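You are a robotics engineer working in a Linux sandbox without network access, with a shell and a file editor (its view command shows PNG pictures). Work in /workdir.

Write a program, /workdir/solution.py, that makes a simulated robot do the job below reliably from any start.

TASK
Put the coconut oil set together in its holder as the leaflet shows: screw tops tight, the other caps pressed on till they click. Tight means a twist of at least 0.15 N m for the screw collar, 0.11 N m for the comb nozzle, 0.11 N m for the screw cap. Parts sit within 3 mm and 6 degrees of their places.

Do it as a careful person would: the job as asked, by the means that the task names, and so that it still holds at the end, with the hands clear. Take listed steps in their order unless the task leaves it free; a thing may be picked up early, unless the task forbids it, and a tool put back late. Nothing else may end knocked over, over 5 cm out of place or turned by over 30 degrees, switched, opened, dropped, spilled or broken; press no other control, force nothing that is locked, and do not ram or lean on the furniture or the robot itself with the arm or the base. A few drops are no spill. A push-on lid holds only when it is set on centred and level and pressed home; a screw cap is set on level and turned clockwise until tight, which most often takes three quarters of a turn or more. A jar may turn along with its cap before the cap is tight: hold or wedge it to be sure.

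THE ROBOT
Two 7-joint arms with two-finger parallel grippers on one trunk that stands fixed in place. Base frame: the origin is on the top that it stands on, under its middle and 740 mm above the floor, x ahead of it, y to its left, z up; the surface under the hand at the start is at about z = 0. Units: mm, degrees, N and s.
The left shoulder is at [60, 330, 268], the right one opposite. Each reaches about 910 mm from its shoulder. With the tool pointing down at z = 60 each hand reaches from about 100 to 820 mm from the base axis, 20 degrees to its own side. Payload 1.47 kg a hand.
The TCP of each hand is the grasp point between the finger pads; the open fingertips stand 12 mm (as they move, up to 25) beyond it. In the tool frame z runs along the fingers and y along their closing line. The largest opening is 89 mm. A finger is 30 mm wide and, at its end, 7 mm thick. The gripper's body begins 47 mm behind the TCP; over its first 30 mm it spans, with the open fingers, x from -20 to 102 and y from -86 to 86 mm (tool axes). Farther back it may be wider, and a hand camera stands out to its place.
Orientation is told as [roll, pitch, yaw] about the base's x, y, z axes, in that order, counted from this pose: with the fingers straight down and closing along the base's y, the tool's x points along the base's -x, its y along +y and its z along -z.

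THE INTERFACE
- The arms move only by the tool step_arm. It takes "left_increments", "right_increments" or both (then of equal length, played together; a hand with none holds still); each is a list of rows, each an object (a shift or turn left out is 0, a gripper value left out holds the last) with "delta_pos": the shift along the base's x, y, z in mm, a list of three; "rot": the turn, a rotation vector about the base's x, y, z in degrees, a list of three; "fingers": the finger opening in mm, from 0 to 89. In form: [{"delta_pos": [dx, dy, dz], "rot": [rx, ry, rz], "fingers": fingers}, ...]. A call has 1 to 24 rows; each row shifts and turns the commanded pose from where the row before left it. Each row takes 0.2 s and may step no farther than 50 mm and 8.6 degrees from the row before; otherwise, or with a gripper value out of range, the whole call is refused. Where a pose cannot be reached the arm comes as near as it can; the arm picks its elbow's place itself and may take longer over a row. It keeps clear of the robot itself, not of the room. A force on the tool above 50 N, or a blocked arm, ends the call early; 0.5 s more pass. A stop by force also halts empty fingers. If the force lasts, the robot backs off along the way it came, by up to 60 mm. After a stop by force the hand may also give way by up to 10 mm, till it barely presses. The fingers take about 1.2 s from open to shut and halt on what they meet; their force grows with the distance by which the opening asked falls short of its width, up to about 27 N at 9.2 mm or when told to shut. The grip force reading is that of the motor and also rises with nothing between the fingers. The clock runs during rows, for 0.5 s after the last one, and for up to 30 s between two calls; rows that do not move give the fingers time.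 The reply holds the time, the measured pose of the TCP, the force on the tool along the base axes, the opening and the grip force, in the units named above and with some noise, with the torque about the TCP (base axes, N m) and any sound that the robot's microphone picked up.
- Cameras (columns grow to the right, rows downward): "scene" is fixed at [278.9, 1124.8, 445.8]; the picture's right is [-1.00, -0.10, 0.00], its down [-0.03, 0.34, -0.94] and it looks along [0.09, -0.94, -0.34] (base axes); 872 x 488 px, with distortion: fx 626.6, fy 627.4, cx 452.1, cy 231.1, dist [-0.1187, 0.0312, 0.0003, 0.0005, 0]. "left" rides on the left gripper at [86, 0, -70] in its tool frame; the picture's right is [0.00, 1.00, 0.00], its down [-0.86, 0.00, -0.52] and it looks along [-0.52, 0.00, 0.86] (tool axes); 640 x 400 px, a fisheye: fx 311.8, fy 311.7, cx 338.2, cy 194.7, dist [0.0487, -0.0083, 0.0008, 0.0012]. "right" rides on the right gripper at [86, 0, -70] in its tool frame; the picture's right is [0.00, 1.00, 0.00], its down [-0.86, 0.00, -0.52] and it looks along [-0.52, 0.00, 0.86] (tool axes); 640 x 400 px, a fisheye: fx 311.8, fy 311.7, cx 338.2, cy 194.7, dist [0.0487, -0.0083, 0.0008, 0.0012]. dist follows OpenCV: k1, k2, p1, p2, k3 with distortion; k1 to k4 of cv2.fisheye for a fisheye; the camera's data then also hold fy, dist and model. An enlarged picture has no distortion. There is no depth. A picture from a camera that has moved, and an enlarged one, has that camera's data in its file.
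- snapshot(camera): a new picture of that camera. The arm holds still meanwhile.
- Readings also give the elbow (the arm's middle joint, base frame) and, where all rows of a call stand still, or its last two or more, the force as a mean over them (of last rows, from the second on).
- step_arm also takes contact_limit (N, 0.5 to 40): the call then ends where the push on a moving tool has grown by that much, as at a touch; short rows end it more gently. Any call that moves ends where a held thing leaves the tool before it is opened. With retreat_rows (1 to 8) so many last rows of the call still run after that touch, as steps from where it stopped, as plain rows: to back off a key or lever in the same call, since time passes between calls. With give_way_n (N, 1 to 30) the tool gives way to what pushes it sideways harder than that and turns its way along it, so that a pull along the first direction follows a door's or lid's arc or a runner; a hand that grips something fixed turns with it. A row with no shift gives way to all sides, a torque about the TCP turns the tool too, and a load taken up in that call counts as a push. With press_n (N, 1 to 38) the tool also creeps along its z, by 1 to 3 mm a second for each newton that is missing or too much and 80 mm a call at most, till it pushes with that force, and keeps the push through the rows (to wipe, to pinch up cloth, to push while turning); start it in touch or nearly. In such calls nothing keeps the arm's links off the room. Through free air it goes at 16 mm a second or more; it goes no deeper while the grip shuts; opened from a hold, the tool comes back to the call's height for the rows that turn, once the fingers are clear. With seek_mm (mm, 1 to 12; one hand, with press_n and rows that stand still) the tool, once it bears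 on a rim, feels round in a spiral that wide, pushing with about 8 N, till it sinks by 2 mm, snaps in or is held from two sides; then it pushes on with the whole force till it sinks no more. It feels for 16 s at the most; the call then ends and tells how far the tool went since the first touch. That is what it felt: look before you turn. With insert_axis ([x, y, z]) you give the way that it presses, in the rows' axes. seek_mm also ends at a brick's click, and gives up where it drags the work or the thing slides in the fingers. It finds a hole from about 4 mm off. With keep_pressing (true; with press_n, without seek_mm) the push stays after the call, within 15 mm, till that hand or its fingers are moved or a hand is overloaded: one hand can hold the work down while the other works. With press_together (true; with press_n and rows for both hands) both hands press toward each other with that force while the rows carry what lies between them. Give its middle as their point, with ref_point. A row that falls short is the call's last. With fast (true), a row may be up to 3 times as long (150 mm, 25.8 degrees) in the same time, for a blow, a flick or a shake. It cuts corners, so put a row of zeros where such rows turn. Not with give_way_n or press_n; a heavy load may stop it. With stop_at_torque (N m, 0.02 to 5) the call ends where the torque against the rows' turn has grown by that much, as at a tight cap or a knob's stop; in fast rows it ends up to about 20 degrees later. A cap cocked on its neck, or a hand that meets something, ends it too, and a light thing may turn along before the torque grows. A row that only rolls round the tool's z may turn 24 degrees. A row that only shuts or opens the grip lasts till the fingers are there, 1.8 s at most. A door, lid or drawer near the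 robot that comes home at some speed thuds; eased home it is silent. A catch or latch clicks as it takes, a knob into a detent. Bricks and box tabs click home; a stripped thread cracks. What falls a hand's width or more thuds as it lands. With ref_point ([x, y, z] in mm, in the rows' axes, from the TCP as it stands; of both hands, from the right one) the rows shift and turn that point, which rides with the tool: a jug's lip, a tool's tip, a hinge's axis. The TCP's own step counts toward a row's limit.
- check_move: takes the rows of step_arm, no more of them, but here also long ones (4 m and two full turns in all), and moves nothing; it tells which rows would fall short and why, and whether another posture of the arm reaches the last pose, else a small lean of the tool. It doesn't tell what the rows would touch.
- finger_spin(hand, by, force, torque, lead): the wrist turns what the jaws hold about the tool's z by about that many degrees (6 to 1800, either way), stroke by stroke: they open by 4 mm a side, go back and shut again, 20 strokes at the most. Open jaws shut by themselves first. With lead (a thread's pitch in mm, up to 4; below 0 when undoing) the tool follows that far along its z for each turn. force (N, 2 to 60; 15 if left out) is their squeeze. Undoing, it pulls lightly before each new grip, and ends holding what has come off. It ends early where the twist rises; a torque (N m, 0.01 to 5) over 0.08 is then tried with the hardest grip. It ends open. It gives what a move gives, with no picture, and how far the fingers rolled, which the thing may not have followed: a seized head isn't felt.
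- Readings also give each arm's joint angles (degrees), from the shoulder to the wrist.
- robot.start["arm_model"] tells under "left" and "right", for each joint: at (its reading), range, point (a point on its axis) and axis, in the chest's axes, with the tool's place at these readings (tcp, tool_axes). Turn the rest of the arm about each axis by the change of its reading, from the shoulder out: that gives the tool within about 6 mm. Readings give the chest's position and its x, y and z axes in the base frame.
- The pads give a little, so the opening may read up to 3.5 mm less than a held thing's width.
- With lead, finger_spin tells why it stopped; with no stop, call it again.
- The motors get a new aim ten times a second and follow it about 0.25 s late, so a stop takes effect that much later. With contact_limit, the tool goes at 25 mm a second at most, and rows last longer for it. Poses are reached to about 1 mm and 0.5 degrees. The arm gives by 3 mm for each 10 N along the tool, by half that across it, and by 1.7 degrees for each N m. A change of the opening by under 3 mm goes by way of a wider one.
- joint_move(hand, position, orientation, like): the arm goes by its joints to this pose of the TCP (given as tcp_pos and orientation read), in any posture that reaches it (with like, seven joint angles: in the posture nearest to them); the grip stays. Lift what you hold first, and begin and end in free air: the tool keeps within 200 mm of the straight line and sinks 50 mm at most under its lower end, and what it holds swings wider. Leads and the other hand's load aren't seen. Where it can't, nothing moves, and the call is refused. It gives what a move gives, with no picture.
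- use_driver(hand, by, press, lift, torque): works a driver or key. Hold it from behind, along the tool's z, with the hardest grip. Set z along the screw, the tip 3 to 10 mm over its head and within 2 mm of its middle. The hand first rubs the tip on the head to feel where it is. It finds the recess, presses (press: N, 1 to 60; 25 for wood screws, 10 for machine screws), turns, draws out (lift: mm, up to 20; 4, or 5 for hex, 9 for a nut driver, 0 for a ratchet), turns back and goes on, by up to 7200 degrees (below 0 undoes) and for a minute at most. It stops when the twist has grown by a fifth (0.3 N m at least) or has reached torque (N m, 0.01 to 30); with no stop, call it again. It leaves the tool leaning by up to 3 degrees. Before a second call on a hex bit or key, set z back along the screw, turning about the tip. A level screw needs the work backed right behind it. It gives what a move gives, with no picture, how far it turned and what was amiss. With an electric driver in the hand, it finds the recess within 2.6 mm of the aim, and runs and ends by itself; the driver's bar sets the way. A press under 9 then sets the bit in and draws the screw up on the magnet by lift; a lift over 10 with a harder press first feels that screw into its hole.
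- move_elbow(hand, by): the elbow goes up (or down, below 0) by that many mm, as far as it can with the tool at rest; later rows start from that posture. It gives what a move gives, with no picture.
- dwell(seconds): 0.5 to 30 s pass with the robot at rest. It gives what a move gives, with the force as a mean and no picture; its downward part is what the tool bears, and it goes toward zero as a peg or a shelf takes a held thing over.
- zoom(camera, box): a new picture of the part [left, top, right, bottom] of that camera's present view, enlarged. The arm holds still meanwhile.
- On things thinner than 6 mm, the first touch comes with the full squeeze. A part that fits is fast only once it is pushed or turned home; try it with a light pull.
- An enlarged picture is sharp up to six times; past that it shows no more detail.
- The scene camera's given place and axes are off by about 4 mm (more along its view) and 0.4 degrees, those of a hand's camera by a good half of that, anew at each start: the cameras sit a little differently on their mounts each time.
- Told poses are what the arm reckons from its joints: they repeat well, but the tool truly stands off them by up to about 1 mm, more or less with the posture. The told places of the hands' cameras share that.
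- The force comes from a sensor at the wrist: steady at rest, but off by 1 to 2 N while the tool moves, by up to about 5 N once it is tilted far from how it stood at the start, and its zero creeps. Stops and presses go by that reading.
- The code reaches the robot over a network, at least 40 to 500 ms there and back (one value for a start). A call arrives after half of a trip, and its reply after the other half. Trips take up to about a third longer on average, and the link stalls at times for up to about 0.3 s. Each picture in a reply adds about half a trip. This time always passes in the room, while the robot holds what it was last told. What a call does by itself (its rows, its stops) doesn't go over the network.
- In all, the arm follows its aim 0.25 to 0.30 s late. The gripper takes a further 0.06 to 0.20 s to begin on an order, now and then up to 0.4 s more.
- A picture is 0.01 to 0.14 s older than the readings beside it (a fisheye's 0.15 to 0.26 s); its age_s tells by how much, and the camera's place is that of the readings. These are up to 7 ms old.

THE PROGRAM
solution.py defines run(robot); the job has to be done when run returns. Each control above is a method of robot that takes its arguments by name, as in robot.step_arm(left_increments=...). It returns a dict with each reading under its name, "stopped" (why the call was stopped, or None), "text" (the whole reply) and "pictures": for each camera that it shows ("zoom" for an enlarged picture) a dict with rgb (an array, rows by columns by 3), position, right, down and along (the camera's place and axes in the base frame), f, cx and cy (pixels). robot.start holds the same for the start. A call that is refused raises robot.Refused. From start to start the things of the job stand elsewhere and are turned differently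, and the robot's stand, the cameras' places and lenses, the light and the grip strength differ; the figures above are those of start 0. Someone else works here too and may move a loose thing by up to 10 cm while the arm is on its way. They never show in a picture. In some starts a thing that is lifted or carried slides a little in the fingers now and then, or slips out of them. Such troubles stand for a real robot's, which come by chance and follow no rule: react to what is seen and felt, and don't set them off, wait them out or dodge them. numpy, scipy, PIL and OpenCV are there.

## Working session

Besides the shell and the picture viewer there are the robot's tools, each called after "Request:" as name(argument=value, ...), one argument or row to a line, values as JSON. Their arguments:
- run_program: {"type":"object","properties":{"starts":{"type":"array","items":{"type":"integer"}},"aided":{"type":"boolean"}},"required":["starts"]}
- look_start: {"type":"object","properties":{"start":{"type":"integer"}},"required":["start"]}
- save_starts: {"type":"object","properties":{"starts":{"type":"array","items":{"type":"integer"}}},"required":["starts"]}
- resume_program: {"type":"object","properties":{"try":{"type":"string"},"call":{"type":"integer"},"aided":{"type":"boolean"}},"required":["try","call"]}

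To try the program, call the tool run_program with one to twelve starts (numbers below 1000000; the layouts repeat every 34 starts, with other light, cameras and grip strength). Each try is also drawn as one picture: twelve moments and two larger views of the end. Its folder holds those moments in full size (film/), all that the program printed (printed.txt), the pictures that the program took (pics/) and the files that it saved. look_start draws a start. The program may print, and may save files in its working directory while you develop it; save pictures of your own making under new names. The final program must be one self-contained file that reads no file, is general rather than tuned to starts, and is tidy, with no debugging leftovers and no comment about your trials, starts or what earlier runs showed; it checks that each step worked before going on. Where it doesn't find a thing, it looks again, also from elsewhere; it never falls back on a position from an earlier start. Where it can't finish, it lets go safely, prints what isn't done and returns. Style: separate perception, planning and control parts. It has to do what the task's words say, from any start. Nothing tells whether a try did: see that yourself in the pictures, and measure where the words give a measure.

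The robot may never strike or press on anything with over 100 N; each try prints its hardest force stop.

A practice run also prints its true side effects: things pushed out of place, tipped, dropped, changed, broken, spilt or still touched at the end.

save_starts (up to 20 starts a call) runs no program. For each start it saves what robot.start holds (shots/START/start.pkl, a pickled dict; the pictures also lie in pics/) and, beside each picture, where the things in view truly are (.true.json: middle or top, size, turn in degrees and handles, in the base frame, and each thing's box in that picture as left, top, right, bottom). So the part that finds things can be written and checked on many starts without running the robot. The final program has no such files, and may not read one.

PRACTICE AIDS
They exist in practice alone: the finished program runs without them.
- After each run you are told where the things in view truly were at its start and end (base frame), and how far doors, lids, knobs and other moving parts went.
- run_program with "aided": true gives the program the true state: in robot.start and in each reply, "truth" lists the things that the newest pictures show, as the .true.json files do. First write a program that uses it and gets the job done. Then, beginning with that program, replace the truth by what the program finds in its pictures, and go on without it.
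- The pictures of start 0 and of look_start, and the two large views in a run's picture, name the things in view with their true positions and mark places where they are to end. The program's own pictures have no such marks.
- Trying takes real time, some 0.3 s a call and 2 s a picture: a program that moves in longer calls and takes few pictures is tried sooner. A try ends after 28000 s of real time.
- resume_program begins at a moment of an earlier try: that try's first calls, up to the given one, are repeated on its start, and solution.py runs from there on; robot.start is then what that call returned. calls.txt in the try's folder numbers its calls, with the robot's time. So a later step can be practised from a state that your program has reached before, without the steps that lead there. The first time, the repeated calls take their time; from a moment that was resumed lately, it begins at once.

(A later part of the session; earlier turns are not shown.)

```bash
cd /workdir && cat src/54_plans.py
```

```text
SWINGS = (0, -30, 30, -60, 60)
SPARE_OPENING = 14.0
ROLL_LIMIT = 152.0
TRAVEL_HEIGHT = 122.0
SLIDE_ROOM = 22.0
HOVER = {"roller": 22.0, "nozzle": 20.0}
LEANS = (0, -15, 15, -30, 30, 45, -45, 60, 70)
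RAISING_LEANS = (55, 62, 48, -42, -32)
RAISED_BY = {"pump": 72.0, "nozzle": 60.0}
GOOD_SCORE = 3.0


class Move(NamedTuple):
    """A way to a tool pose: from a height at which the arm may travel to a hover, and on in a straight line."""

    hand: str
    high: Pose
    hover: Pose
    goal: Pose
    opening: float
    postures: np.ndarray
    score: float


class Leg(NamedTuple):
    """How a part is picked up, and where it is then set down on the table unless it goes to its seat."""

    name: str
    pick: Move
    spot: np.ndarray | None
    score: float


def other_hand(hand):
    return HANDS[1 - HANDS.index(hand)]


def regrip_opening(name):
    return 50.0 if name == "nozzle" else PARTS[name].width + 10


def fitting_leans(name):
    return LEANS[:1] if PARTS[name].how == "screw" else LEANS[:5]


def ways_to_pick(pose):
    """The leans, each with how shy the grasp is, for moving a part elsewhere; the plainest come first."""
    if is_upright(pose):
        return [(lean, shy) for shy in (0, 1) for lean in LEANS]
    flat = [(lean, shy) for shy in (0, 1, -1) for lean in LEANS[:5]]
    return [(lean, 0) for lean in RAISING_LEANS] + flat * is_lying(pose)


def grips(name, opening):
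    return -4.0 < opening - PARTS[name].width < 2.0


def bearing(pose):
    """How a part is turned on the table."""
    return heading(pose.R[:, 2]) if is_lying(pose) else pose.yaw


def clear_of_comb(comb, most):
    """How far back, at `most`, the fingers should turn so as not to shut on a comb that is `comb` degrees askew."""
    angles = np.arange(0, most + 1, 3.0)
    askew = np.abs(wrap(angles - comb, 180))
    return angles[np.argmax(np.where(askew < 26, angles - 2 * askew, -100))]


def reaching(name, point, facing, lean):
    """The tool pose that has the fingertips round a point of a part, with their lower corner at its height."""
    tool, side = Pose.tool((0, 0, 0), facing, lean), -np.sign(lean) or 1.0
    corner = point + side * level(facing) * FINGER_HALF_WIDTH * max(0.0, 1 - abs(lean) / 45)
    return tool.shifted(corner - tool @ (side * FINGER_HALF_WIDTH, 0, fingertip(PARTS[name].width)))


def under(name, pose, along):
    """How deep the fingertips go at a point of a lying part's axis."""
    x, y, z = pose @ (0, 0, along)
    return np.array([x, y, max(lowest(name, pose) + 1.2, z - 14)])


def grasp(name, pose, facing, lean, shy=0):
    """The tool pose that grips a part.

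    A `shy` grasp takes less of a standing part, and takes a lying one nearer to its top (1) or its foot (-1).
    """
    part, height = PARTS[name], SHAPES[name].height
    if not is_lying(pose):
        back = (-np.sign(lean) or 1.0) * level(facing) * 9 * (1 - abs(lean) / 90)
        point = pose @ (0, 0, part.reach if is_upright(pose) else min(height - 3, 40))
        return reaching(name, point + shy * (back + UP * np.clip(part.waist - part.reach - 8, 0, 5)), facing, lean)
    along = part.waist + shy * (height / 4.5 if name in POCKETS else 6)
    if abs(lean) > 30:
        cos, sin = level(abs(lean))[:2]
        farthest = along + (part.width / 2 - 1) * cos / sin
        along = RAISED_BY.get(name, np.clip(2 * FINGER_HALF_WIDTH * cos + 1, along, farthest))
    return reaching(name, under(name, pose, along), facing, lean)


def pinches(name, pose, lean, opening):
    """Grasps of a fallen part from all sides and off its middle too, each with what speaks for it."""
    skin, depth = pose @ SHAPES[name].skin, under(name, pose, SHAPES[name].middle[2])[2]
    for askew in range(0, 360, 15):
        facing = bearing(pose) + askew
        x, y, _ = (skin @ turn(UP * facing)).T
        for off in np.linspace(-1, 1, 7):
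            middle = np.interp(off, (-1, 1), (x.min() - 5, x.max() + 5))
            caught = y[np.abs(x - middle) < FINGER_HALF_WIDTH + 3]
            if np.ptp(caught) + 7 < opening:
                point = turn(UP * facing) @ (middle, (caught.min() + caught.max()) / 2, depth)
                yield reaching(name, point, facing, lean), -0.15 * abs(wrap(askew, 90)) - 4 * abs(off)


def centred(name, grip):
    """A part's pose in the tool frame once the fingers have pushed it to their middle and turned it square."""
    if name in POCKETS:
        side = max((sign * grip.R[:, k] for k in (0, 1) for sign in (-1, 1)), key=lambda axis: axis[1])
        grip = grip.turned(np.degrees(np.cross(side, (0, 1, 0))), grip @ (0, 0, PARTS[name].waist))
    return grip.shifted([0, -(grip @ (0, 0, PARTS[name].waist))[1], 0])


def facings(name, pose, lean):
    """The headings that the camera may have in a grasp; a lying part is gripped so that it can be raised."""
    if is_lying(pose):
        return bearing(pose) + np.array([180 * (lean > 0)] if lean else [0, 180])
    if name == "nozzle":
        return pose.yaw + np.add.outer([0, 180], [0, -13, 13, -26, 26]).ravel()
    return pose.yaw + np.arange(0, 360, 90 if name in POCKETS else 15)


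def load_balls(name, grip):
    """Balls (x, y, z, radius) that fill a held part, in the tool frame."""
    corners = SHAPES[name].corners
    radius = np.hypot(corners[:, 0], corners[:, 1]).max()
    heights = np.linspace(radius / 2, SHAPES[name].height - radius / 2, 5)
    return np.c_[grip @ np.outer(heights, UP), np.full(5, radius)]


def lowest_finger_point(tool, opening):
    return (tool @ [(x, 0, fingertip(opening)) for x in (-FINGER_HALF_WIDTH, FINGER_HALF_WIDTH)])[:, 2].min()


def between(a, b):
    return Pose((a.p + b.p) / 2, a.R)


def way_up(body, hover, q, load, rise, enough):
    """The score, end and postures of the best way up from a hover: straight, or aslant if the load has room."""
    ways = [UP * rise] + [UP * rise + 80 * level(a) for a in range(0, 360, 45)]
    options = body.follow([[hover.shifted(way / 2), hover.shifted(way)] for way in ways], start=q)
    for score, _, k, postures in sorted(options, key=lambda option: 8 * (option[2] > 0) - min(option[0], enough)):
        swept = np.linspace(load + ways[k] / 8, load + ways[k], 8)
        if k == 0 or all(solid.distance(swept).min() > 6 for solid in body.solids):
            return score, hover.shifted(ways[k]), postures
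    return None, None, None


def best_of(options):
    return max(filter(None, options), key=lambda option: option.score, default=None)


def first_good(options):
    """The first option that is good enough, or else the best."""
    poor = []
    for option in filter(None, options):
        if option.score > GOOD_SCORE:
            return option
        poor.append(option)
    return best_of(poor)


class Planner:
    """Chooses hands, grasps and postures. The hand that is not at work waits in one of its resting postures."""

    def __init__(self, world, chains):
        self.world, self.chains = world, chains
        self.stand = stand_solids([chain.shoulder for chain in chains.values()])
        self.rests = {hand: self._rests(hand) for hand in HANDS}
        self.failures = []

    def body(self, hand, opening, skip=(), load=None, others=(), travelling=False):
        """The arm among its obstacles; without `others`, only the other arm's column and shoulder count."""
        shoulder = self.chains[other_hand(hand)].shoulder
        others = [Capsule(shoulder * [1, 1, 0], shoulder, 52, COLUMN_GAP),
                  *(others or [Capsule(shoulder, shoulder + 60 * UP, 52, SELF_GAP)])]
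        solids = self.world.solids(skip) + self.stand + others + [self.world.blanket()] * travelling
        return Body(self.chains[hand], solids, opening, load)

    def _rests(self, hand):
        """Postures with the hand high up round its own shoulder, each with the arm's solids."""
        chain, rests = self.chains[hand], []
        body = Body(chain, self.world.table.walls() + self.stand + [Wall(-UP, -290.0)], FULL_OPENING)
        for azimuth in range(30, -150, -20):
            a = chain.sense * azimuth
            found = body.follow([[Pose.tool(chain.shoulder + reach * level(a) + UP * rise, a)]
                                 for reach, rise in ((230, 170), (410, 110))])
            found = [q[0] for _, gap, _, q in found if gap > 25]
            if rests and not found:
                break
            rests += found
        return [(q, chain.solids(q, FULL_OPENING)) for q in rests]

    def room(self, hand, postures, solids):
        """How far these postures of an arm stay from the solids."""
        return Body(self.chains[hand], [], FULL_OPENING).gap_to(np.atleast_2d(postures), solids).min()

    def rests_for(self, hand, postures, now, way=None):
        """The other arm's resting postures that leave room for these postures, and best for the way there too."""
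        way = postures if way is None else way
        rated = [(0.1 * np.abs(q - now)[:4].sum() - min(self.room(hand, way, solids), 60), q)
                 for q, solids in self.rests[other_hand(hand)] if self.room(hand, postures, solids) > 0]
        return [q for _, q in sorted(rated, key=lambda entry: entry[0])]

    def _distrust(self, hand, goal):
        """How much it speaks against a move that one like it has failed before."""
        return sum(4.0 + 9.0 * (np.linalg.norm(turn_vector(goal.R @ failed.goal.R.T)) < 25) for failed in self.failures
                   if failed.hand == hand and np.linalg.norm((goal.p - failed.goal.p)[:2]) < 25)

    def _best(self, hand, body, hovers, goals, loads, height, bonus):
        """The best of the ways to these goals, where the load's skin is at `loads`; it is to come from `height`."""
        options = body.follow([[hover, between(hover, goal), goal] for hover, goal in zip(hovers, goals)], SWINGS)
        distrust = np.array([self._distrust(hand, goal) for goal in goals])
        bonus = bonus - distrust
        options = sorted((option for option in options if distrust[option[2]] < 25),
                         key=lambda option: -option[0] - bonus[option[2]])
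        moves = []
        for score, _, i, postures in options[:10]:
            if moves and best_of(moves).score > score + bonus[i] - 3:
                break
            load = loads[i] + hovers[i].p - goals[i].p
            up_score, high, up = way_up(body, hovers[i], postures[0], load, max(height - load[:, 2].min(), 0), score)
            if high:
                postures = np.vstack([up[::-1], postures])
                room = max(self.room(hand, postures, solids) for _, solids in self.rests[other_hand(hand)])
                if room > 4:
                    score = min(score, up_score + 5, room - 15) + bonus[i]
                    moves.append(Move(hand, high, hovers[i], goals[i], body.opening, postures, score))
        return best_of(moves)

    def _taking(self, hand, name, pose, opening):
        return self.body(hand, opening, [name] + self.world.in_line_with(pose.p))

    def _take(self, hand, name, pose, goals, opening, bonus):
        """The best way to one of these grasps of a part, or None."""
        depth = (pose @ SHAPES[name].corners)[:, 2].max() + 20 - lowest_finger_point(goals[0], opening)
        if name == "pump" and is_upright(pose):
            hovers = [goal.shifted(UP * 66) for goal in goals]
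        else:
            hovers = [goal.shifted(-goal.R[:, 2] * depth) for goal in goals]
        body, loads = self._taking(hand, name, pose, opening), [pose @ SHAPES[name].skin[::11]] * len(goals)
        return self._best(hand, body, hovers, goals, loads, TRAVEL_HEIGHT, bonus)

    def pick(self, hand, name, pose, lean=0.0, shy=0):
        """The best way to take hold of a part, or None."""
        headings = facings(name, pose, lean)
        askew = np.abs(wrap(headings - pose.yaw, 180)) if name == "nozzle" and is_upright(pose) else 0
        return self._take(hand, name, pose, [grasp(name, pose, facing, lean, shy) for facing in headings],
                          PARTS[name].width + SPARE_OPENING, -0.1 * askew - 2 * abs(shy))

    def can_follow(self, name, move):
        """Whether a hand that is at the hover of a pick can go on with this changed one."""
        body = self._taking(move.hand, name, self.world.places[name], move.opening)
        return bool(body.follow([[move.hover, between(move.hover, move.goal), move.goal]], start=move.postures[2]))

    def put(self, hand, name, grip, places, clear, skip=(), bonus=0.0):
        """The best way to bring a held part down into one of these poses from above the height `clear`, or None."""
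        goals = [place @ grip.inverse() for place in places]
        hovers = [goal.shifted(UP * (clear - lowest(name, places[0]))) for goal in goals]
        body = self.body(hand, PARTS[name].width + SPARE_OPENING, [name, *skip])
        loads = [place @ SHAPES[name].skin[::11] for place in places]
        return self._best(hand, body, hovers, goals, loads, max(TRAVEL_HEIGHT, clear + SLIDE_ROOM), bonus)

    def fit(self, hand, name, grip):
        """The best way to bring a held part down to its seat, or None."""
        seat = self.world.seat(name)
        stack = [other for other in self.world.in_line_with(seat.p) if other != name]
        clear = self.world.top(stack + ["holder"]) + HOVER.get(name, 14.0)
        places = [Pose.upright(seat.p, seat.yaw + yaw) for yaw in range(0, 360, 90 if name in POCKETS else 15)]
        if PARTS[name].how != "screw":
            return self.put(hand, name, grip, places, clear, stack)
        moves = [self.put(hand, name, grip, places[k:k + 6], clear, stack) for k in range(0, len(places), 6)]
        return best_of(self._wound_back(move, name) for move in moves if move)

    def set_down(self, hand, name, grip, spot):
        """The best way to stand a held part on the table, or else to leave it there so that a new grip can raise it."""
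        tilt = 0 if grip.R[2, 2] < -0.3 else resting_tilts(name)[0] if grip.R[2, 2] < 0.8 else 180
        attitude = turn([0, tilt, 0]) @ turn(UP * -heading(grip.R[2]))
        places = [Pose(spot, turn(UP * yaw) @ attitude) for yaw in range(0, 360, 30)]
        fingers = lowest_finger_point(places[0] @ grip.inverse(), PARTS[name].width)
        lift = max(-lowest(name, places[0]), 1.0 - fingers)
        places = [place.shifted(UP * lift) for place in places]
        bonus = np.array([-20.0 * (is_lying(place) and not self.pick(hand, name, place, RAISING_LEANS[0]))
                          for place in places])
        return self.put(hand, name, grip, places, lowest(name, places[0]) + 35, bonus=bonus)

    def regrip(self, name):
        """The best way to take hold of a part that is on its seat, or None."""
        pose = self.world.places[name]
        return first_good(best_of(self.pick(hand, name, pose, lean) for hand in HANDS) for lean in fitting_leans(name))

    def leg(self, name):
        """The next leg of a part's way to its seat, or None."""
        pose = self.world.places[name]
        fits = functools.cache(lambda hand, lean: self.fit(hand, name, grasp(name, Pose(), 0, lean).inverse()))
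        picks = functools.cache(lambda hand, lean, shy: self.pick(hand, name, pose, lean, shy))

        def direct(hand, lean):
            pick = is_upright(pose) and fits(hand, lean) and picks(hand, lean, 0)
            return Leg(name, pick, None, min(fits(hand, lean).score, pick.score)) if pick else None

        def options():
            for lean in fitting_leans(name):
                yield best_of(direct(hand, lean) for hand in HANDS)
                fit = best_of(fits(hand, lean) for hand in HANDS)
                plain = fit and direct(fit.hand, lean)
                if fit and name != "pump" and not (plain and plain.score == fit.score):
                    relay = first_good(self._relay(name, best_of(picks(hand, *way) for hand in HANDS), fit.hand, lean)
                                       for way in ways_to_pick(pose))
                    yield relay and relay._replace(score=min(relay.score, fit.score) - 0.5)

        if name == "pump" and is_lying(pose):
            return (first_good(self._raised(name, picks(hand, lean, 0)) for lean in RAISING_LEANS for hand in HANDS)
                    or self._aside(name, [way for way in ways_to_pick(pose) if abs(way[0]) < 20 and way[1] < 1]))
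        return first_good(options())

    def next_leg(self, name):
        """What to pick up next so as to get a part nearer to its seat, or None."""
        return self.leg(name) or self.clearing(name, 50) or self.snatch(name) or self.clearing(name, 120)

    def snatch(self, name):
        """A leg that gets a fallen part out into the open by whatever of it the fingers can reach, or None."""
        pose = self.world.places[name]

        def options():
            for lean, spare in itertools.product(LEANS[:5], (1, 2, 3.3)):
                opening = PARTS[name].width + spare * SPARE_OPENING
                grasps = list(pinches(name, pose, lean, opening))
                if grasps:
                    goals, bonus = zip(*grasps)
                    yield best_of(self._take(hand, name, pose, goals, opening, np.array(bonus) + 8) for hand in HANDS)

        return None if is_upright(pose) else self._into_the_open(name, first_good(options()))

    def clearing(self, name, within):
        """A leg that takes a loose neighbour, `within` so many mm of a part, out of its way, or None."""
        places = self.world.places
        apart = {other: np.linalg.norm(pose.p - places[name] @ SHAPES[name].middle) for other, pose in places.items()
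                 if other in PARTS and other not in (name, "pump") and not self.world.is_over_its_seat(other)}
        legs = (self._aside(other, ways_to_pick(places[other]))
                for other in sorted(apart, key=apart.get) if apart[other] < within)
        return next(filter(None, legs), None)

    def _aside(self, name, ways):
        """A leg to any free spot."""
        pose = self.world.places[name]
        picks = (best_of(self.pick(hand, name, pose, *way) for hand in HANDS) for way in ways)
        return self._into_the_open(name, first_good(picks))

    def _into_the_open(self, name, pick):
        return pick and Leg(name, pick, self.free_spots(pick.goal.p, pick.hand)[0], pick.score)

    def _raised(self, name, pick):
        """A leg straight to the seat, for a lying part that cannot stand on the table."""
        fit = pick and self.fit(pick.hand, name, pick.goal.inverse() @ self.world.places[name])
        return fit and Leg(name, pick, None, min(pick.score, fit.score))

    def _relay(self, name, pick, next_hand, next_lean):
        """A leg to a free spot from which the hand that can fit the part can pick it up."""
        pose = self.world.places[name]
        for spot in self.free_spots(pose.p, pick.hand, next_hand)[:6] if pick else ():
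            put = self.set_down(pick.hand, name, pick.goal.inverse() @ pose, spot)
            again = put and self.pick(next_hand, name, Pose(spot), next_lean)
            if again and min(put.score, again.score) > GOOD_SCORE:
                return Leg(name, pick, spot, pick.score)
        return None

    def free_spots(self, near, *hands):
        """Clear places on the table that suit these hands, the best first."""
        cells = self.world.table.cells[::12, ::12].reshape(-1, 3)
        solids = self.world.solids() + self.stand
        room = np.min([solid.distance(cells + UP * z) for solid in solids for z in (10, 90)], 0)
        room = np.minimum(room, self.world.table.margin(cells) - 40)
        offsets = [(cells - self.chains[hand].shoulder)[:, :2] for hand in hands]
        strain = sum(np.abs(np.linalg.norm(v, axis=1) - 420) + 10 * np.maximum(np.abs(heading(v)) - INWARD_LIMIT, 0)
                     for v in offsets)
        cost = strain / len(hands) + 0.1 * np.linalg.norm(cells - near, axis=1) - 2 * np.minimum(room, 130)
        return [cells[i] for i in np.argsort(cost) if room[i] > 50]

    def roll_range(self, hand, name, q, others=()):
        """How far the wrist can turn clockwise, and how far back, with the fingers open for a new grip."""
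        chain = self.chains[hand]
        body = self.body(hand, regrip_opening(name), self.world.in_line_with(chain.pose(q).p) + [name], others=others)
        sign = -np.sign(chain.forward(q)[3][0, 6, 2])
        ranges = []
        for direction in (sign, -sign):
            rolls = np.arange(0, ROLL_LIMIT - direction * q[6], 6.0)
            free = body.gap(q + np.outer(direction * rolls, np.eye(7)[6])) > 4 if len(rolls) else []
            ranges.append(6.0 * max(np.cumprod(free).sum() - 1, 0))
        return ranges

    def _wound_back(self, move, name):
        """The same move with the wrist turned back as far as it can, to leave room for screwing."""
        ahead, back = np.min([self.roll_range(move.hand, name, q) for q in move.postures[[0, 2, -1]]], 0)
        spare = max(back - 12, 0)
        high, hover, goal = (pose.turned(UP * spare, pose.p) for pose in (move.high, move.hover, move.goal))
        roll = np.eye(7)[6] * np.sign(self.chains[move.hand].forward(move.postures[0])[3][0, 6, 2])
        strokes = move.postures[-1] - np.outer(np.linspace(-back, ahead, 7), roll)
        postures, score = np.vstack([move.postures + spare * roll, strokes]), 0.1 * min(ahead + back - 200, 40)
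        return Move(move.hand, high, hover, goal, move.opening, postures, move.score + score)
```

```bash
cd /workdir && cat src/50_planning.py src/52_world.py src/80_job.py
```

```text
# ======================================================================================
# Planning
# ======================================================================================

TRAVEL_GAP = 18.0
INWARD_LIMIT = 70.0
LINK_SHARES = ((0, 0.0), (0, 1.0), (1, 0.5), (2, 0.0), (2, 0.5), (3, 0.0), (3, 0.5), (4, 0.0), (4, 0.5), (5, 0.0),
               (5, 0.5), (6, 0.0), (6, 0.5), (7, 0.0), (7, 0.33), (7, 0.67), (8, 0.0), (8, 0.33), (8, 0.67),
               (9, 0.0), (9, 1.0), (10, 0.5))


class Body:
    """One arm with its fingers at some opening and perhaps a load, among obstacles."""

    def __init__(self, chain, solids, opening, load=None):
        self.chain, self.solids, self.opening = chain, solids, opening
        self.balls = hand_balls(float(round(opening)))
        self.own = len(self.balls)
        if load is not None:
            self.balls = np.vstack([self.balls, load])
        self.link, self.share = np.array(LINK_SHARES).T
        self.link = self.link.astype(int)

    def hand_gap(self, p, R):
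        """The room round the hand alone, for many tool poses."""
        centres = np.einsum("nij,mj->nmi", R, self.balls[:, :3]) + p[:, None]
        radii = self.balls[:, 3]
        over_table = centres[..., 2] - radii + np.where(radii < 8, 22.0, -4.0)
        over_table[:, self.own:] = (centres[..., 2] - radii)[:, self.own:]
        return np.minimum(over_table.min(1), self._least(centres, radii, self.solids))

    def _spheres(self, q):
        """The tool's positions and axes, the links as capsules, and spheres (centres, radii) that fill the links."""
        p, R, (starts, ends, radii) = self.chain.links(q)
        centres = starts[:, self.link] + self.share[:, None] * (ends - starts)[:, self.link]
        return p, R, (starts, ends, radii), (centres, radii[self.link])

    def gap_to(self, q, solids):
        """The least distance between the arm and these solids, for many postures."""
        p, R, _, (centres, sizes) = self._spheres(q)
        hand = np.einsum("nij,mj->nmi", R, self.balls[:, :3]) + p[:, None]
        return self._least(np.concatenate([centres, hand], 1), np.r_[sizes, self.balls[:, 3]], solids)

    def gap(self, q):
        """The least distance between the arm and anything else, for many postures."""
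        p, R, (starts, ends, radii), (centres, sizes) = self._spheres(q)
        others = [s for s in self.solids if s.distance(self.chain.shoulder - 100 * UP) > 0]
        gap = np.minimum(self.hand_gap(p, R), (centres[..., 2] - sizes).min(1) - 20)
        gap = np.minimum(gap, self._least(centres[:, self.link < 4], sizes[self.link < 4], others))
        gap = np.minimum(gap, self._least(centres[:, self.link >= 4], sizes[self.link >= 4], self.solids))
        big = self.balls[self.balls[:, 3] >= 7]
        far = np.concatenate([centres[:, self.link >= 8], np.einsum("nij,mj->nmi", R, big[:, :3]) + p[:, None]], 1)
        far_sizes = np.r_[sizes[self.link >= 8], big[:, 3]]
        for i in range(5):
            apart = segment_distance(far, starts[:, i, None], ends[:, i, None]) - far_sizes - radii[i] - SELF_GAP
            gap = np.minimum(gap, apart.min(1))
        return gap

    @staticmethod
    def _least(centres, radii, solids, enough=60.0):
        middle = centres.mean(1)
        reach = (np.linalg.norm(centres - middle[:, None], axis=2) + radii).max(1)
        gap = np.full(len(centres), enough)
        for solid in solids:
            near = solid.distance(middle) - reach < gap
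            if near.any():
                gap[near] = np.minimum(gap[near], (solid.distance(centres[near]) - radii).min(1))
        return gap

    def follow(self, tracks, swings=(0,), start=None):
        """Tries every track of tool poses, with the elbow swung in several ways or from one posture.

        Returns (score, gap, track's index, postures), best first, of those that can be followed.
        """
        p = np.array([[pose.p for pose in track] for track in tracks])
        R = np.array([[pose.R for pose in track] for track in tracks])
        room = self.hand_gap(p.reshape(-1, 3), R.reshape(-1, 3, 3)).reshape(len(tracks), -1).min(1)
        tries = [(i, swing) for i in np.flatnonzero(room > 0) for swing in swings]
        if not tries:
            return []
        index, swing = np.array(tries).T
        q = np.array([self.chain.seed(tracks[i][0], s) if start is None else start for i, s in tries])
        alive, gap, postures = np.arange(len(q)), np.full(len(q), np.inf), np.zeros((len(q), p.shape[1], 7))
        for k in range(p.shape[1]):
            postures[alive, k], reached = self.chain.solve(p[index[alive], k], R[index[alive], k], q[alive])
            alive = alive[reached & ((k == 0) | (np.abs(postures[alive, k] - q[alive]).max(1) < 50))]
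            if not len(alive):
                return []
            q = postures[:, k]
            gap[alive] = np.minimum(gap[alive], self.gap(q[alive]))
            alive = alive[gap[alive] > 0]
            if not len(alive):
                return []
        slack = np.minimum(postures - self.chain.low, self.chain.high - postures).min(1)
        strain = np.maximum(0, [15, 10, 15, 8, 15, 15, 45] - slack).sum(1)
        strain += np.maximum(0, 45 - postures[:, :, 3].min(1))
        strain += 0.5 * np.maximum(0, postures[:, :, 0].max(1) - INWARD_LIMIT)
        score = np.minimum(gap, 25) - 0.4 * strain - 0.1 * np.abs(swing) - 0.01 * np.abs(postures[:, 0, 6])
        return sorted(((score[i], gap[i], index[i], postures[i]) for i in alive), key=lambda option: -option[0])


class Router:
    """Finds a way between two postures by growing a tree from each; `up` (tool frame) is to stay upright."""

    def __init__(self, body, start, goal, up=None):
        self.body, self.chain, self.up = body, body.chain, up
        self.ends = np.array([start, goal], float)
        self.end_gaps = body.gap(self.ends) - 2
        self.need = TRAVEL_GAP

    @staticmethod
    def _apart(a, b):
        return np.linalg.norm((a - b) * [1, 1, 0.6, 0.7, 0.4, 0.3, 0.25], axis=-1)

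    def _sweep(self, a, b):
        """Postures close enough together to stand for the joint motion from a to b."""
        p, R = self.chain.forward(np.linspace(a, b, 7))[:2]
        marks = np.stack([p, p - 250 * R[:, :, 2], p + 100 * R[:, :, 0]])
        length = max(np.linalg.norm(np.diff(marks, axis=1), axis=2).sum(1).max(), 3 * np.abs(b - a)[:3].max())
        return np.linspace(a, b, int(length / 14) + 3)

    def _allowed(self, q):
        need = np.minimum((self.end_gaps + 0.1 * self._apart(q[:, None], self.ends)).min(1), self.need)
        upright = self.up is None or (self.chain.forward(q)[1] @ self.up)[:, 2] > 0.9
        return (self.body.gap(q) >= need) & upright

    def _advance(self, starts, goals):
        """How far the arm gets from each start towards its goal: the posture, and the share of the way."""
        sweeps = [self._sweep(a, b) for a, b in zip(starts, goals)]
        allowed = np.split(self._allowed(np.vstack(sweeps)), np.cumsum([len(sweep) for sweep in sweeps]))
        steps = [len(ok) - 1 if ok.all() else max(np.argmin(ok) - 2, 0) for ok in allowed[:-1]]
        return [(sweep[k], k / (len(sweep) - 1)) for sweep, k in zip(sweeps, steps)]

    def _detours(self, count=900):
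        """Free postures round the straight way, at first near it and then ever farther off."""
        chance, wide = np.random.default_rng(0), np.linspace(0.1, 1.2, count)[:, None]
        shares = np.clip(chance.uniform(-0.2, 1.2, count), 0, 1)
        seeds = self.ends[0] + np.outer(shares, self.ends[1] - self.ends[0])
        seeds += wide * chance.uniform(-1, 1, (count, 7)) * [50, 40, 50, 50, 0, 0, 140]
        p, R = self.chain.forward(seeds)[:2]
        p[:, 2] = np.maximum(p[:, 2], 170) + chance.uniform(0, 120, count)
        leans = np.interp(shares, [0, 1], [self.chain.pose(q).lean for q in self.ends])
        R = np.array([Pose.tool(UP, facing, lean).R for facing, lean in zip(heading(np.cross(R[:, :, 1], -UP)), leans)])
        q, reached = self.chain.solve(p, R, seeds, 12)
        return q[reached][self._allowed(q[reached])]

    def _grow(self, tree, goals):
        """Adds branches, each a path from the root, towards the goals; returns them with the shares of the way."""
        tips = np.array([branch[-1] for branch in tree])
        stems = [tree[np.argmin(self._apart(tips, goal))] for goal in goals]
        reached = self._advance([stem[-1] for stem in stems], goals)
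        grown = [(stem + [q], share) for stem, (q, share) in zip(stems, reached)]
        tree += [branch for branch, share in grown if share > 0]
        return grown

    def _shortened(self, path):
        if len(path) < 2:
            return []
        shares = [share for _, share in self._advance([path[0]] * len(path[1:]), path[1:])]
        farthest = 1 + max((k for k, share in enumerate(shares) if share == 1), default=0)
        return [path[farthest]] + self._shortened(path[farthest:])

    def route(self):
        """The postures to pass through, or None."""
        if self._advance(self.ends[:1], self.ends[1:])[0][1] == 1:
            return list(self.ends[1:])
        trees, detours = [[[end]] for end in self.ends], self._detours()
        for k, first in enumerate(range(0, len(detours), 8)):
            self.need = max(TRAVEL_GAP - 0.4 * k, 6.0)
            grown = [branch for branch, _ in self._grow(trees[k % 2], detours[first:first + 8])]
            joined = self._grow(trees[1 - k % 2], [branch[-1] for branch in grown])
            paths = [one + other[-2::-1] for one, (other, share) in zip(grown, joined) if share == 1]
            if paths:
                path = min(paths, key=lambda path: self._apart(np.array(path[1:]), np.array(path[:-1])).sum())
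                return self._shortened(path[::-1] if k % 2 else path)
        return None


class World:
    """Where the things are, as far as they have been found."""

    def __init__(self, table):
        self.table = table
        self.places, self.lost = {}, {}

    def covers(self, skip=()):
        return [(SHAPES[name], pose) for name, pose in self.places.items() if name not in skip]

    def solids(self, skip=()):
        """All that an arm has to keep clear of, besides the robot."""
        return self.table.walls() + [piece.solid(pose, 6.0 if name == "leaflet" else 1.0)
                                     for name, pose in self.places.items() if name not in skip
                                     for piece in SHAPES[name].pieces]

    def blanket(self):
        """A layer over the table in which a thing may stand that has not been seen there."""
        return Wall(-UP, -100.0 if "leaflet" in self.places else -280.0)

    def seat(self, name):
        """The pose of a part that is home."""
        part = PARTS[name]
        return self.places[part.onto] @ Pose((POCKETS.get(name, (0,))[0], 0, part.seat))

    def is_over_its_seat(self, name):
        if not {name, PARTS[name].onto} <= self.places.keys():
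            return False
        offset = self.places[name].p - self.seat(name).p
        return np.hypot(*offset[:2]) < 5 and -4 < offset[2] < 16 and self.places[name].tilt < 20

    def in_line_with(self, point):
        """The parts whose feet lie straight above or below a point."""
        return [name for name, pose in self.places.items()
                if name in PARTS and np.linalg.norm((pose.p - point)[:2]) < 8]

    def top(self, names):
        return max((self.places[name] @ SHAPES[name].corners)[:, 2].max() for name in names)

    def borne_by(self, name):
        """The parts that stand in or on a thing, and those that stand on them."""
        borne = [other for other, part in PARTS.items() if part.onto == name and self.is_over_its_seat(other)]
        return borne + [further for other in borne for further in self.borne_by(other)]

    def move(self, name, pose):
        """Notes a thing's new place; what it bears goes with it. With bottles in it, the holder's ends look alike."""
        old = self.places.setdefault(name, self.lost.pop(name, pose))
        borne = self.borne_by(name)
        if name == "holder" and borne:
            pose = Pose.upright(pose.p, old.yaw + wrap(pose.yaw - old.yaw, 180))
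        self.places.update({other: pose @ old.inverse() @ self.places[other] for other in borne})
        self.places[name] = pose

    def lose(self, name, last=None):
        """Notes that a thing is no longer where it last was."""
        self.lost[name] = self.places.pop(name, last)


# ======================================================================================
# The job
# ======================================================================================

ATTEMPTS = 24
THINGS = ("holder", "block", "pump", "brown", "white", "blue", "nozzle", "hood", "collar", "tip", "button", "roller",
          "cap")


class Job:
    """Fits the parts one after the other, in the leaflet's order."""

    def __init__(self, robot):
        self.crew = Crew(robot)
        self.world, self.planner = self.crew.world, self.crew.planner
        self.scout, self.skills = Scout(self.crew), Skills(self.crew)

    def look_round(self):
        self.scout.find_leaflet(self.crew.first_views)
        self.crew.wake()
        self.scout.search(THINGS, self.crew.first_views)

    def put_on(self, name):
        """Gets one part home."""
        self.planner.failures.clear()
        for _ in range(ATTEMPTS):
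            try:
                if self._advance(name):
                    return
            except Trouble as trouble:
                print(f"{PARTS[name].title}: {trouble}")
                self.crew.check_load()
        raise DeadEnd(f"the {PARTS[name].title} does not get home")

    def _advance(self, name):
        """Takes a part one leg further; tells whether it is home."""
        crew, planner = self.crew, self.planner
        self._find("holder")
        if not crew.load:
            self._find(name)
            if self.world.is_over_its_seat(name):
                self.skills.fasten_again(name, self._needed(name, planner.regrip(name)))
                return True
            leg = self._needed(name, planner.next_leg(name))
            self.skills.take(leg.name, leg.pick)
            if leg.spot is not None:
                self.skills.set_down([leg.spot, *planner.free_spots(leg.pick.goal.p, leg.pick.hand)[:5]])
                return False
        move = crew.load.firm and crew.load.name == name and planner.fit(crew.load.hand, name, crew.load.grip)
        if move:
            self.skills.fit(move)
        else:
            self._unload()
        return bool(move)

    def _needed(self, name, plan):
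        """Without a plan for a part, the next attempt starts afresh with a new look at it."""
        if not plan:
            self.planner.failures.clear()
            self.world.lose(name)
            raise Trouble("no arm can get at it")
        return plan

    def _find(self, name):
        """Looks for a thing whose place is not known: round where it was lost, and then everywhere."""
        places, last = self.world.places, self.world.lost.get(name)
        for again in (False, True, True):
            if name not in places:
                if again and name == "pump":
                    places.pop("block", None)
                missing = ["block"] * (name == "pump" and "block" not in places) + [name]
                self.scout.search(missing, near=None if again else last and last.p, fallen=again or bool(last))
        if name not in places:
            raise DeadEnd(f"the {PARTS[name].title if name in PARTS else name} is not to be found")

    def _unload(self):
        hand = self.crew.load.hand
        self.skills.set_down(self.planner.free_spots(self.crew.arms[hand].pose.p, hand)[:6])

    def finish(self):
        """Puts down what is still held, and takes the hands away."""
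        with contextlib.suppress(Trouble):
            if self.crew.load:
                self._unload()
        for hand in HANDS:
            with contextlib.suppress(Trouble):
                self.crew.retire(hand)


def run(robot):
    job, to_do = None, list(PARTS)
    try:
        job = Job(robot)
        job.look_round()
        while to_do:
            job.put_on(to_do[0])
            to_do.pop(0)
    except Exception as trouble:  # Whatever went wrong, the hands still have to let go and move away.
        print(f"Giving up: {trouble}")
    if job:
        job.finish()
    print("Not done: " + ", ".join(PARTS[name].title for name in to_do) if to_do else "The set is put together.")
```

```bash
cd /workdir && cat src/60_control.py src/64_crew.py src/66_scout.py
```

```text
# ======================================================================================
# Control
# ======================================================================================

class Link:
    """The robot, with its newest readings and a count of the clicks that it has heard."""

    def __init__(self, robot):
        self.robot, self.state, self.clicks = robot, robot.start, 0

    def call(self, name, **arguments):
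        try:
            reply = getattr(self.robot, name)(**arguments)
        except self.robot.Refused as refusal:
            raise Refusal(f"{name} was refused: {refusal}") from None
        if "left_tcp_pos" in reply:
            self.state = reply
        self.clicks += any(sound in str(reply.get("heard")) for sound in ("snap", "click"))
        return reply


class Arm:
    """One arm's motions."""

    def __init__(self, link, name):
        self.link, self.name = link, name
        chest = Pose(link.state["chest position"], np.transpose(link.state["chest axes"]))
        self.chain = Chain(link.state["arm_model"][name], chest)
        self.aim = self.pose

    def reading(self, key):
        return np.array(self.link.state[f"{self.name}_{key}"], float)

    @property
    def pose(self):
        return Pose.from_reading(self.reading("tcp_pos"), self.reading("orientation"))

    @property
    def q(self):
        return self.reading("joint angles")

    @property
    def opening(self):
        return float(self.reading("opening"))

    @property
    def twist(self):
        return float(self.reading("wrist_torque")[2])

    def play(self, rows, **options):
        """Plays the rows; returns the last reply."""
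        for first in range(0, len(rows), 24):
            reply = self.link.call("step_arm", **{f"{self.name}_increments": rows[first:first + 24]}, **options)
            for row in rows[first:first + 24]:
                self.aim = Pose(self.aim.p + row.get("delta_pos", 0), turn(row.get("rot", (0, 0, 0))) @ self.aim.R)
            if reply["stopped"] or options.keys() & {"press_n", "give_way_n", "ref_point"}:
                self.aim = self.pose
            if reply["stopped"]:
                break
        return reply

    def rows_to(self, *poses, step=30.0, start=None):
        """The rows that lead through these poses."""
        rows = []
        for a, b in itertools.pairwise((start or self.aim, *poses)):
            shift, rotation = b.p - a.p, turn_vector(b.R @ a.R.T)
            count = int(np.ceil(max(np.linalg.norm(shift) / step, np.linalg.norm(rotation) / 8, 0.001)))
            rows += [{"delta_pos": (shift / count).tolist(), "rot": (rotation / count).tolist()}] * count
        return rows

    def line(self, *poses, step=30.0, **options):
        """Straight moves that must not be stopped; they end at rest."""
        self._insist(self.play(self.rows_to(*poses, step=step) + [{}], **options))
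        if np.linalg.norm(self.pose.p - poses[-1].p) > 6:
            raise Blocked(f"the {self.name} hand fell short of its aim")

    def roll(self, angle, step=24.0, pitch=0.0, **options):
        """Turns the tool clockwise, as seen from above, and follows a thread of this pitch."""
        count = int(np.ceil(abs(angle) / step))
        row = {"rot": [0, 0, -angle / count], "delta_pos": [0, 0, -pitch * angle / count / 360]}
        return self.play([row] * count, **options)

    def bear(self, pose, force):
        """Aims so far past the pose, at its present height, that the tool pushes straight down with this force."""
        shift, rotation = self.chain.give(self.q, UP * force)
        aim = Pose(np.r_[pose.p[:2], self.pose.p[2]] - shift, turn(-rotation) @ pose.R)
        return self.play(self.rows_to(aim, step=2.5))

    def fingers(self, opening):
        return self.play([{"fingers": float(np.clip(opening, 0, FULL_OPENING))}])

    def joints(self, goal, halvings=4):
        """A joint move in hops short enough to be played as they are."""
        start = self.q
        p = self.chain.forward(np.linspace(start, goal, 9))[0]
        straight = segment_distance(p, p[0], p[-1]).max() < 110 and p[:, 2].min() > min(p[0, 2], p[-1, 2]) - 25
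        if not halvings:
            return self._hop(goal)
        if straight:
            with contextlib.suppress(Refusal):
                return self._hop(goal)
        self.joints((start + goal) / 2, halvings - 1)
        return self.joints(goal, halvings - 1)

    def _hop(self, goal):
        position, orientation = self.chain.pose(goal).reading()
        reply = self.link.call("joint_move", hand=self.name, position=position, orientation=orientation,
                               like=np.asarray(goal).tolist())
        self.aim = self.pose if reply["stopped"] else Pose.from_reading(position, orientation)
        self._insist(reply)

    def _insist(self, reply):
        if "left the tool" in str(reply["stopped"]):
            raise Trouble("it slipped out of the fingers")
        if reply["stopped"]:
            raise Blocked(f"the {self.name} arm was stopped on its way")


class Load(NamedTuple):
    """A part in a hand; `grip` is its pose in the tool frame, which is only roughly known once it is not `firm`."""

    hand: str
    name: str
    grip: Pose
    firm: bool = True


class Crew:
    """Both arms, moved so that they keep clear of each other and of the things."""

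    def __init__(self, robot):
        self.link = Link(robot)
        self.arms = {hand: Arm(self.link, hand) for hand in HANDS}
        self.eyes = {hand: Eye(self.link, arm) for hand, arm in self.arms.items()}
        self.stand = stand_solids([arm.chain.shoulder for arm in self.arms.values()])
        pictures = {camera: Picture(data) for camera, data in robot.start["pictures"].items()}
        self.scene_tint = table_tint(pictures["scene"].rgb)
        self.first_views = [self.view(camera, picture) for camera, picture in pictures.items()]
        self.world = World(Table(self.first_views))
        self.planner = Planner(self.world, {hand: arm.chain for hand, arm in self.arms.items()})
        self.load = None

    def outlines(self, camera, q=None):
        """What of the robot may hide the table from a camera, with that camera's arm at q or where it is."""
        solids, outlines = list(self.stand), []
        for hand, arm in self.arms.items():
            if hand == camera:
                posture = arm.q if q is None else q
                solids += arm.chain.link_solids(posture)
                outlines += outlines_of(hand_covers(arm.pose if q is None else arm.chain.pose(q), arm.opening))
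            else:
                solids += arm.chain.solids(arm.q, arm.opening)
        return outlines + [solid.outline() for solid in solids]

    def view(self, camera, picture=None):
        """A wide view from one of the cameras."""
        if camera in HANDS:
            return View(picture or self.eyes[camera].glance(), self.eyes[camera].tint, self.outlines(camera))
        picture = picture or Picture(self.link.call("snapshot", camera=camera)["pictures"][camera])
        return View(picture, self.scene_tint, self.outlines(camera), trust=0.3)

    def wake(self):
        """Raises both hands above all that may stand on the table, and half shuts them."""
        for arm in self.arms.values():
            rows = arm.rows_to(arm.pose.shifted(UP * max(340 - arm.pose.p[2], 0)))
            arm.play(rows + [{"fingers": HALF_OPEN}, {}, {}])

    def solids(self, hand):
        """An arm as it stands, with its load."""
        arm = self.arms[hand]
        solids = arm.chain.solids(arm.q, arm.opening)
        if self.load and self.load.hand == hand:
            balls = load_balls(self.load.name, arm.pose @ self.load.grip)
            solids.append(Capsule(balls[0, :3], balls[-1, :3], balls[0, 3], SELF_GAP))
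        return solids

    def check_load(self):
        """Notes it if the load has left the fingers, or has turned between them."""
        if self.load:
            arm, name = self.arms[self.load.hand], self.load.name
            if arm.opening < EMPTY:
                self.world.lose(name, arm.pose @ self.load.grip)
                self.load = None
                arm.fingers(HALF_OPEN)
            elif not grips(name, arm.opening):
                self.load = self.load._replace(firm=False)

    def doubt_load(self):
        """Calls for a new grip on the load, unless it is the pump, which cannot be stood on the table."""
        if self.load and self.load.name != "pump":
            self.load = self.load._replace(firm=False)

    def _route(self, hand, goal):
        arm, load = self.arms[hand], self.load if self.load and self.load.hand == hand else None
        body = self.planner.body(hand, arm.opening, load=load and load_balls(load.name, load.grip),
                                 others=self.solids(other_hand(hand)), travelling=True)
        stays_upright = load and all(is_upright(tool @ load.grip) for tool in (arm.pose, arm.chain.pose(goal)))
        return Router(body, arm.q, goal, load.grip.R[:, 2] if stays_upright else None).route()

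    def _reach(self, hand, goals):
        """Brings an arm to the first of these postures that it finds a way to; tells whether it did."""
        for goal in goals:
            if np.abs(goal - self.arms[hand].q).max() < 1:
                return True
            route = self.planner.room(hand, goal, self.solids(other_hand(hand))) > 0 and self._route(hand, goal)
            if route:
                with contextlib.suppress(Refusal):
                    for q in route:
                        self.arms[hand].joints(q)
                    return True
        return False

    def retire(self, hand):
        """Brings an arm to one of its resting postures."""
        other = other_hand(hand)
        return self._reach(hand, self.planner.rests_for(other, self.arms[other].q[None], self.arms[hand].q)[:3])

    def travel(self, hand, postures):
        """Brings an arm to the first of these postures, with the other arm out of the way of them all."""
        postures, other = np.atleast_2d(postures), other_hand(hand)
        for stuck in (False, True):
            if stuck:
                self.retire(hand)
            way = np.vstack([postures, np.linspace(self.arms[hand].q, postures[0], 8)])
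            if stuck or self.planner.room(hand, way, self.solids(other)) < 35:
                self._reach(other, self.planner.rests_for(hand, postures, self.arms[other].q, way)[:3])
            if self.planner.room(hand, postures, self.solids(other)) > 0 and self._reach(hand, postures[:1]):
                return
        raise Blocked(f"the {hand} arm finds no way")


LEAST_SCORE = 0.15
REACH = 800.0
PERCHES = {"holder": [(x, y, 32) for x in range(-105, 106, 42) for y in (-22, 22)],
           "block": [(x, 0, 66) for x in (-34, 0, 34)]}


class Guess(NamedTuple):
    """Where a thing may be, and whether it would be "standing", "fallen" or "seated" there."""

    score: float
    pose: Pose
    state: str


class Scout:
    """Finds things: picks out candidates in wide views, and goes to where close-ups can bear them out."""

    def __init__(self, crew):
        self.crew, self.world = crew, crew.world
        self.viewpoints = None

    def find_leaflet(self, views):
        """The leaflet is large enough to be told from wide views alone; it faces the robot."""
        guesses = [self.world.places["leaflet"]] if "leaflet" in self.world.places else [
            pose for score, pose in Survey(self.world.table, views).candidates("leaflet", [])
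            if score > 0.3 and pose.R[:, 1] @ pose.p > 0]
        if guesses:
            fitter = Fitter(SHAPES["leaflet"], [(view.picture, []) for view in views])
            self.world.places["leaflet"] = fitter.find(guesses[0], (16, 16, 0, 0, 0, 5), 4, keep=2).pose
            for view in views:
                view.picture.forget_edges()

    def search(self, names, views=(), near=None, fallen=False, rounds=10):
        """Looks for these things, first round the point `near`, till all are found or the views run out."""
        crew, table = self.crew, self.world.table
        survey = Survey(table, list(views) + [crew.view("scene")])
        refuted = {name: [] for name in names}
        self.viewpoints = self.viewpoints or list_viewpoints(crew.planner)
        viewpoints, hands = list(self.viewpoints), [hand for hand in HANDS if crew.arms[hand].pose.p[2] > 100]
        for done in range(rounds):
            for hand in hands:
                if not crew.eyes[hand].calibrated and abs(crew.arms[hand].opening - HALF_OPEN) < 3:
                    crew.eyes[hand].calibrate()
            survey.views += [crew.view(hand) for hand in hands]
            if "leaflet" not in self.world.places:
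                self.find_leaflet(survey.views)
            doubtful = [spot for name in names if name not in self.world.places
                        for spot in self._examine(name, self._guesses(name, survey, fallen, done >= 3), refuted[name])]
            if all(name in self.world.places for name in names):
                break
            hands = self._go_and_see(viewpoints, self._wanted(survey, doubtful, near))
            if not hands:
                break

    def _guesses(self, name, survey, fallen, thorough):
        """Where a thing may be. The pump stands in the block; a fallen part may be on its seat or on a thing too."""
        places, fallen = self.world.places, fallen and name in PARTS
        guesses = [Guess(0.5, self.world.lost[name], "standing")] if name in self.world.lost.keys() - PARTS else []
        if name != "pump" or fallen:
            candidates = survey.candidates(name, outlines_of(self.world.covers()))
            guesses += [Guess(score, pose, "fallen" if fallen else "standing")
                        for score, pose in candidates if score > LEAST_SCORE]
        if name == "pump" and "block" in places:
            guesses += [Guess(0.25, places["block"] @ hole, "standing") for hole in BLOCK_HOLES]
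        if fallen and PARTS[name].onto in places:
            guesses.append(Guess(0.1 + 0.2 * thorough, self.world.seat(name), "seated"))
        if fallen and thorough:
            guesses += [Guess(0.1, places[thing] @ Pose(spot), "fallen")
                        for thing in PERCHES if thing in places for spot in PERCHES[thing]]
        return guesses

    def _examine(self, name, guesses, refuted):
        """Takes close-ups of the guesses; returns the scores and spots of those that call for a better view."""
        doubtful = []
        for score, guess, state in guesses:
            if sum(np.linalg.norm(guess.p - spot) < 20 for spot, _ in refuted) >= (3 if is_raised(guess.p) else 2):
                continue
            margin = SHAPES[name].height / 2 if state == "fallen" else 0
            view = self._close_up(guess.p, guess @ SHAPES[name].corners, margin, refuted)
            pose = view and view.identify(name, guess, self.world.covers(), state)
            if pose:
                self.world.move(name, pose)
                return []
            doubtful.append((score, guess.p))
        return doubtful

    def _close_up(self, spot, corners, margin, refuted):
        """A close-up from the hand that sees the spot best, unless it has been looked at from there before."""
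        table, known = self.world.table, [] if is_raised(spot) else self.world.covers()
        probes = corners[::max(1, len(corners) // 40)]

        def quality(hand):
            camera = self.crew.eyes[hand].camera()
            eye = camera.pose.p
            shadow = table.shadow(eye, self.crew.outlines(hand), spot[2] + 8)
            behind_robot = ndimage.binary_dilation(shadow, iterations=3)
            seen_before = any(np.linalg.norm(spot - at) < 20 and np.linalg.norm(eye - old) < 50 for at, old in refuted)
            if behind_robot[table.cell(spot)] or hidden_by(known, probes, eye).mean() > 0.45 or seen_before:
                return 0.0
            return np.percentile(sharpness(camera, probes), 25)

        best, hand = max((quality(hand), hand) for hand in HANDS)
        if best < SHARP_ENOUGH:
            return None
        view = self.crew.eyes[hand].look(corners, 22 + margin)
        refuted.append((spot, view.picture.pose.p))
        return view

    def _wanted(self, survey, doubtful, near):
        """A coarse map of where another view would help."""
        table, known = self.world.table, outlines_of(self.world.covers())
        cells = table.cells[::COARSE, ::COARSE]
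        seen = sum(weight for _, weight in survey.weights(8, known))[::COARSE, ::COARSE]
        reach = np.min([np.linalg.norm((cells - arm.chain.shoulder)[..., :2], axis=2)
                        for arm in self.crew.arms.values()], 0)
        wanted = np.exp(-seen / 0.2) * np.clip((REACH - reach) / 150, 0, 1) * np.clip(table.margin(cells) / 150, 0, 1)
        if near is not None:
            wanted *= 0.1 + 3 * np.exp(-(np.linalg.norm((cells - near)[..., :2], axis=2) / 150) ** 2)
        for score, spot in doubtful:
            radius = 90 if is_raised(spot) else 1.1 * COARSE * CELL
            round_it = np.linalg.norm((cells - spot)[..., :2], axis=2) < radius
            wanted += 100 * score * round_it / max(round_it.sum(), 1)
        return wanted

    def _go_and_see(self, viewpoints, wanted):
        """Moves a hand to the best of the viewpoints left; returns a list of the hands that have moved."""
        crew, known = self.crew, outlines_of(self.world.covers())
        for _ in range(4):
            index = best_viewpoint(viewpoints, self.world.table, wanted, lambda v: crew.eyes[v.hand].camera(v.tool),
                                   lambda v: crew.outlines(v.hand, v.q) + known)
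            if index is None:
                break
            viewpoint = viewpoints.pop(index)
            if crew.load and crew.load.hand == viewpoint.hand:
                continue
            try:
                crew.travel(viewpoint.hand, viewpoint.q)
                return [viewpoint.hand]
            except Trouble as trouble:
                print(trouble)
        return []
```

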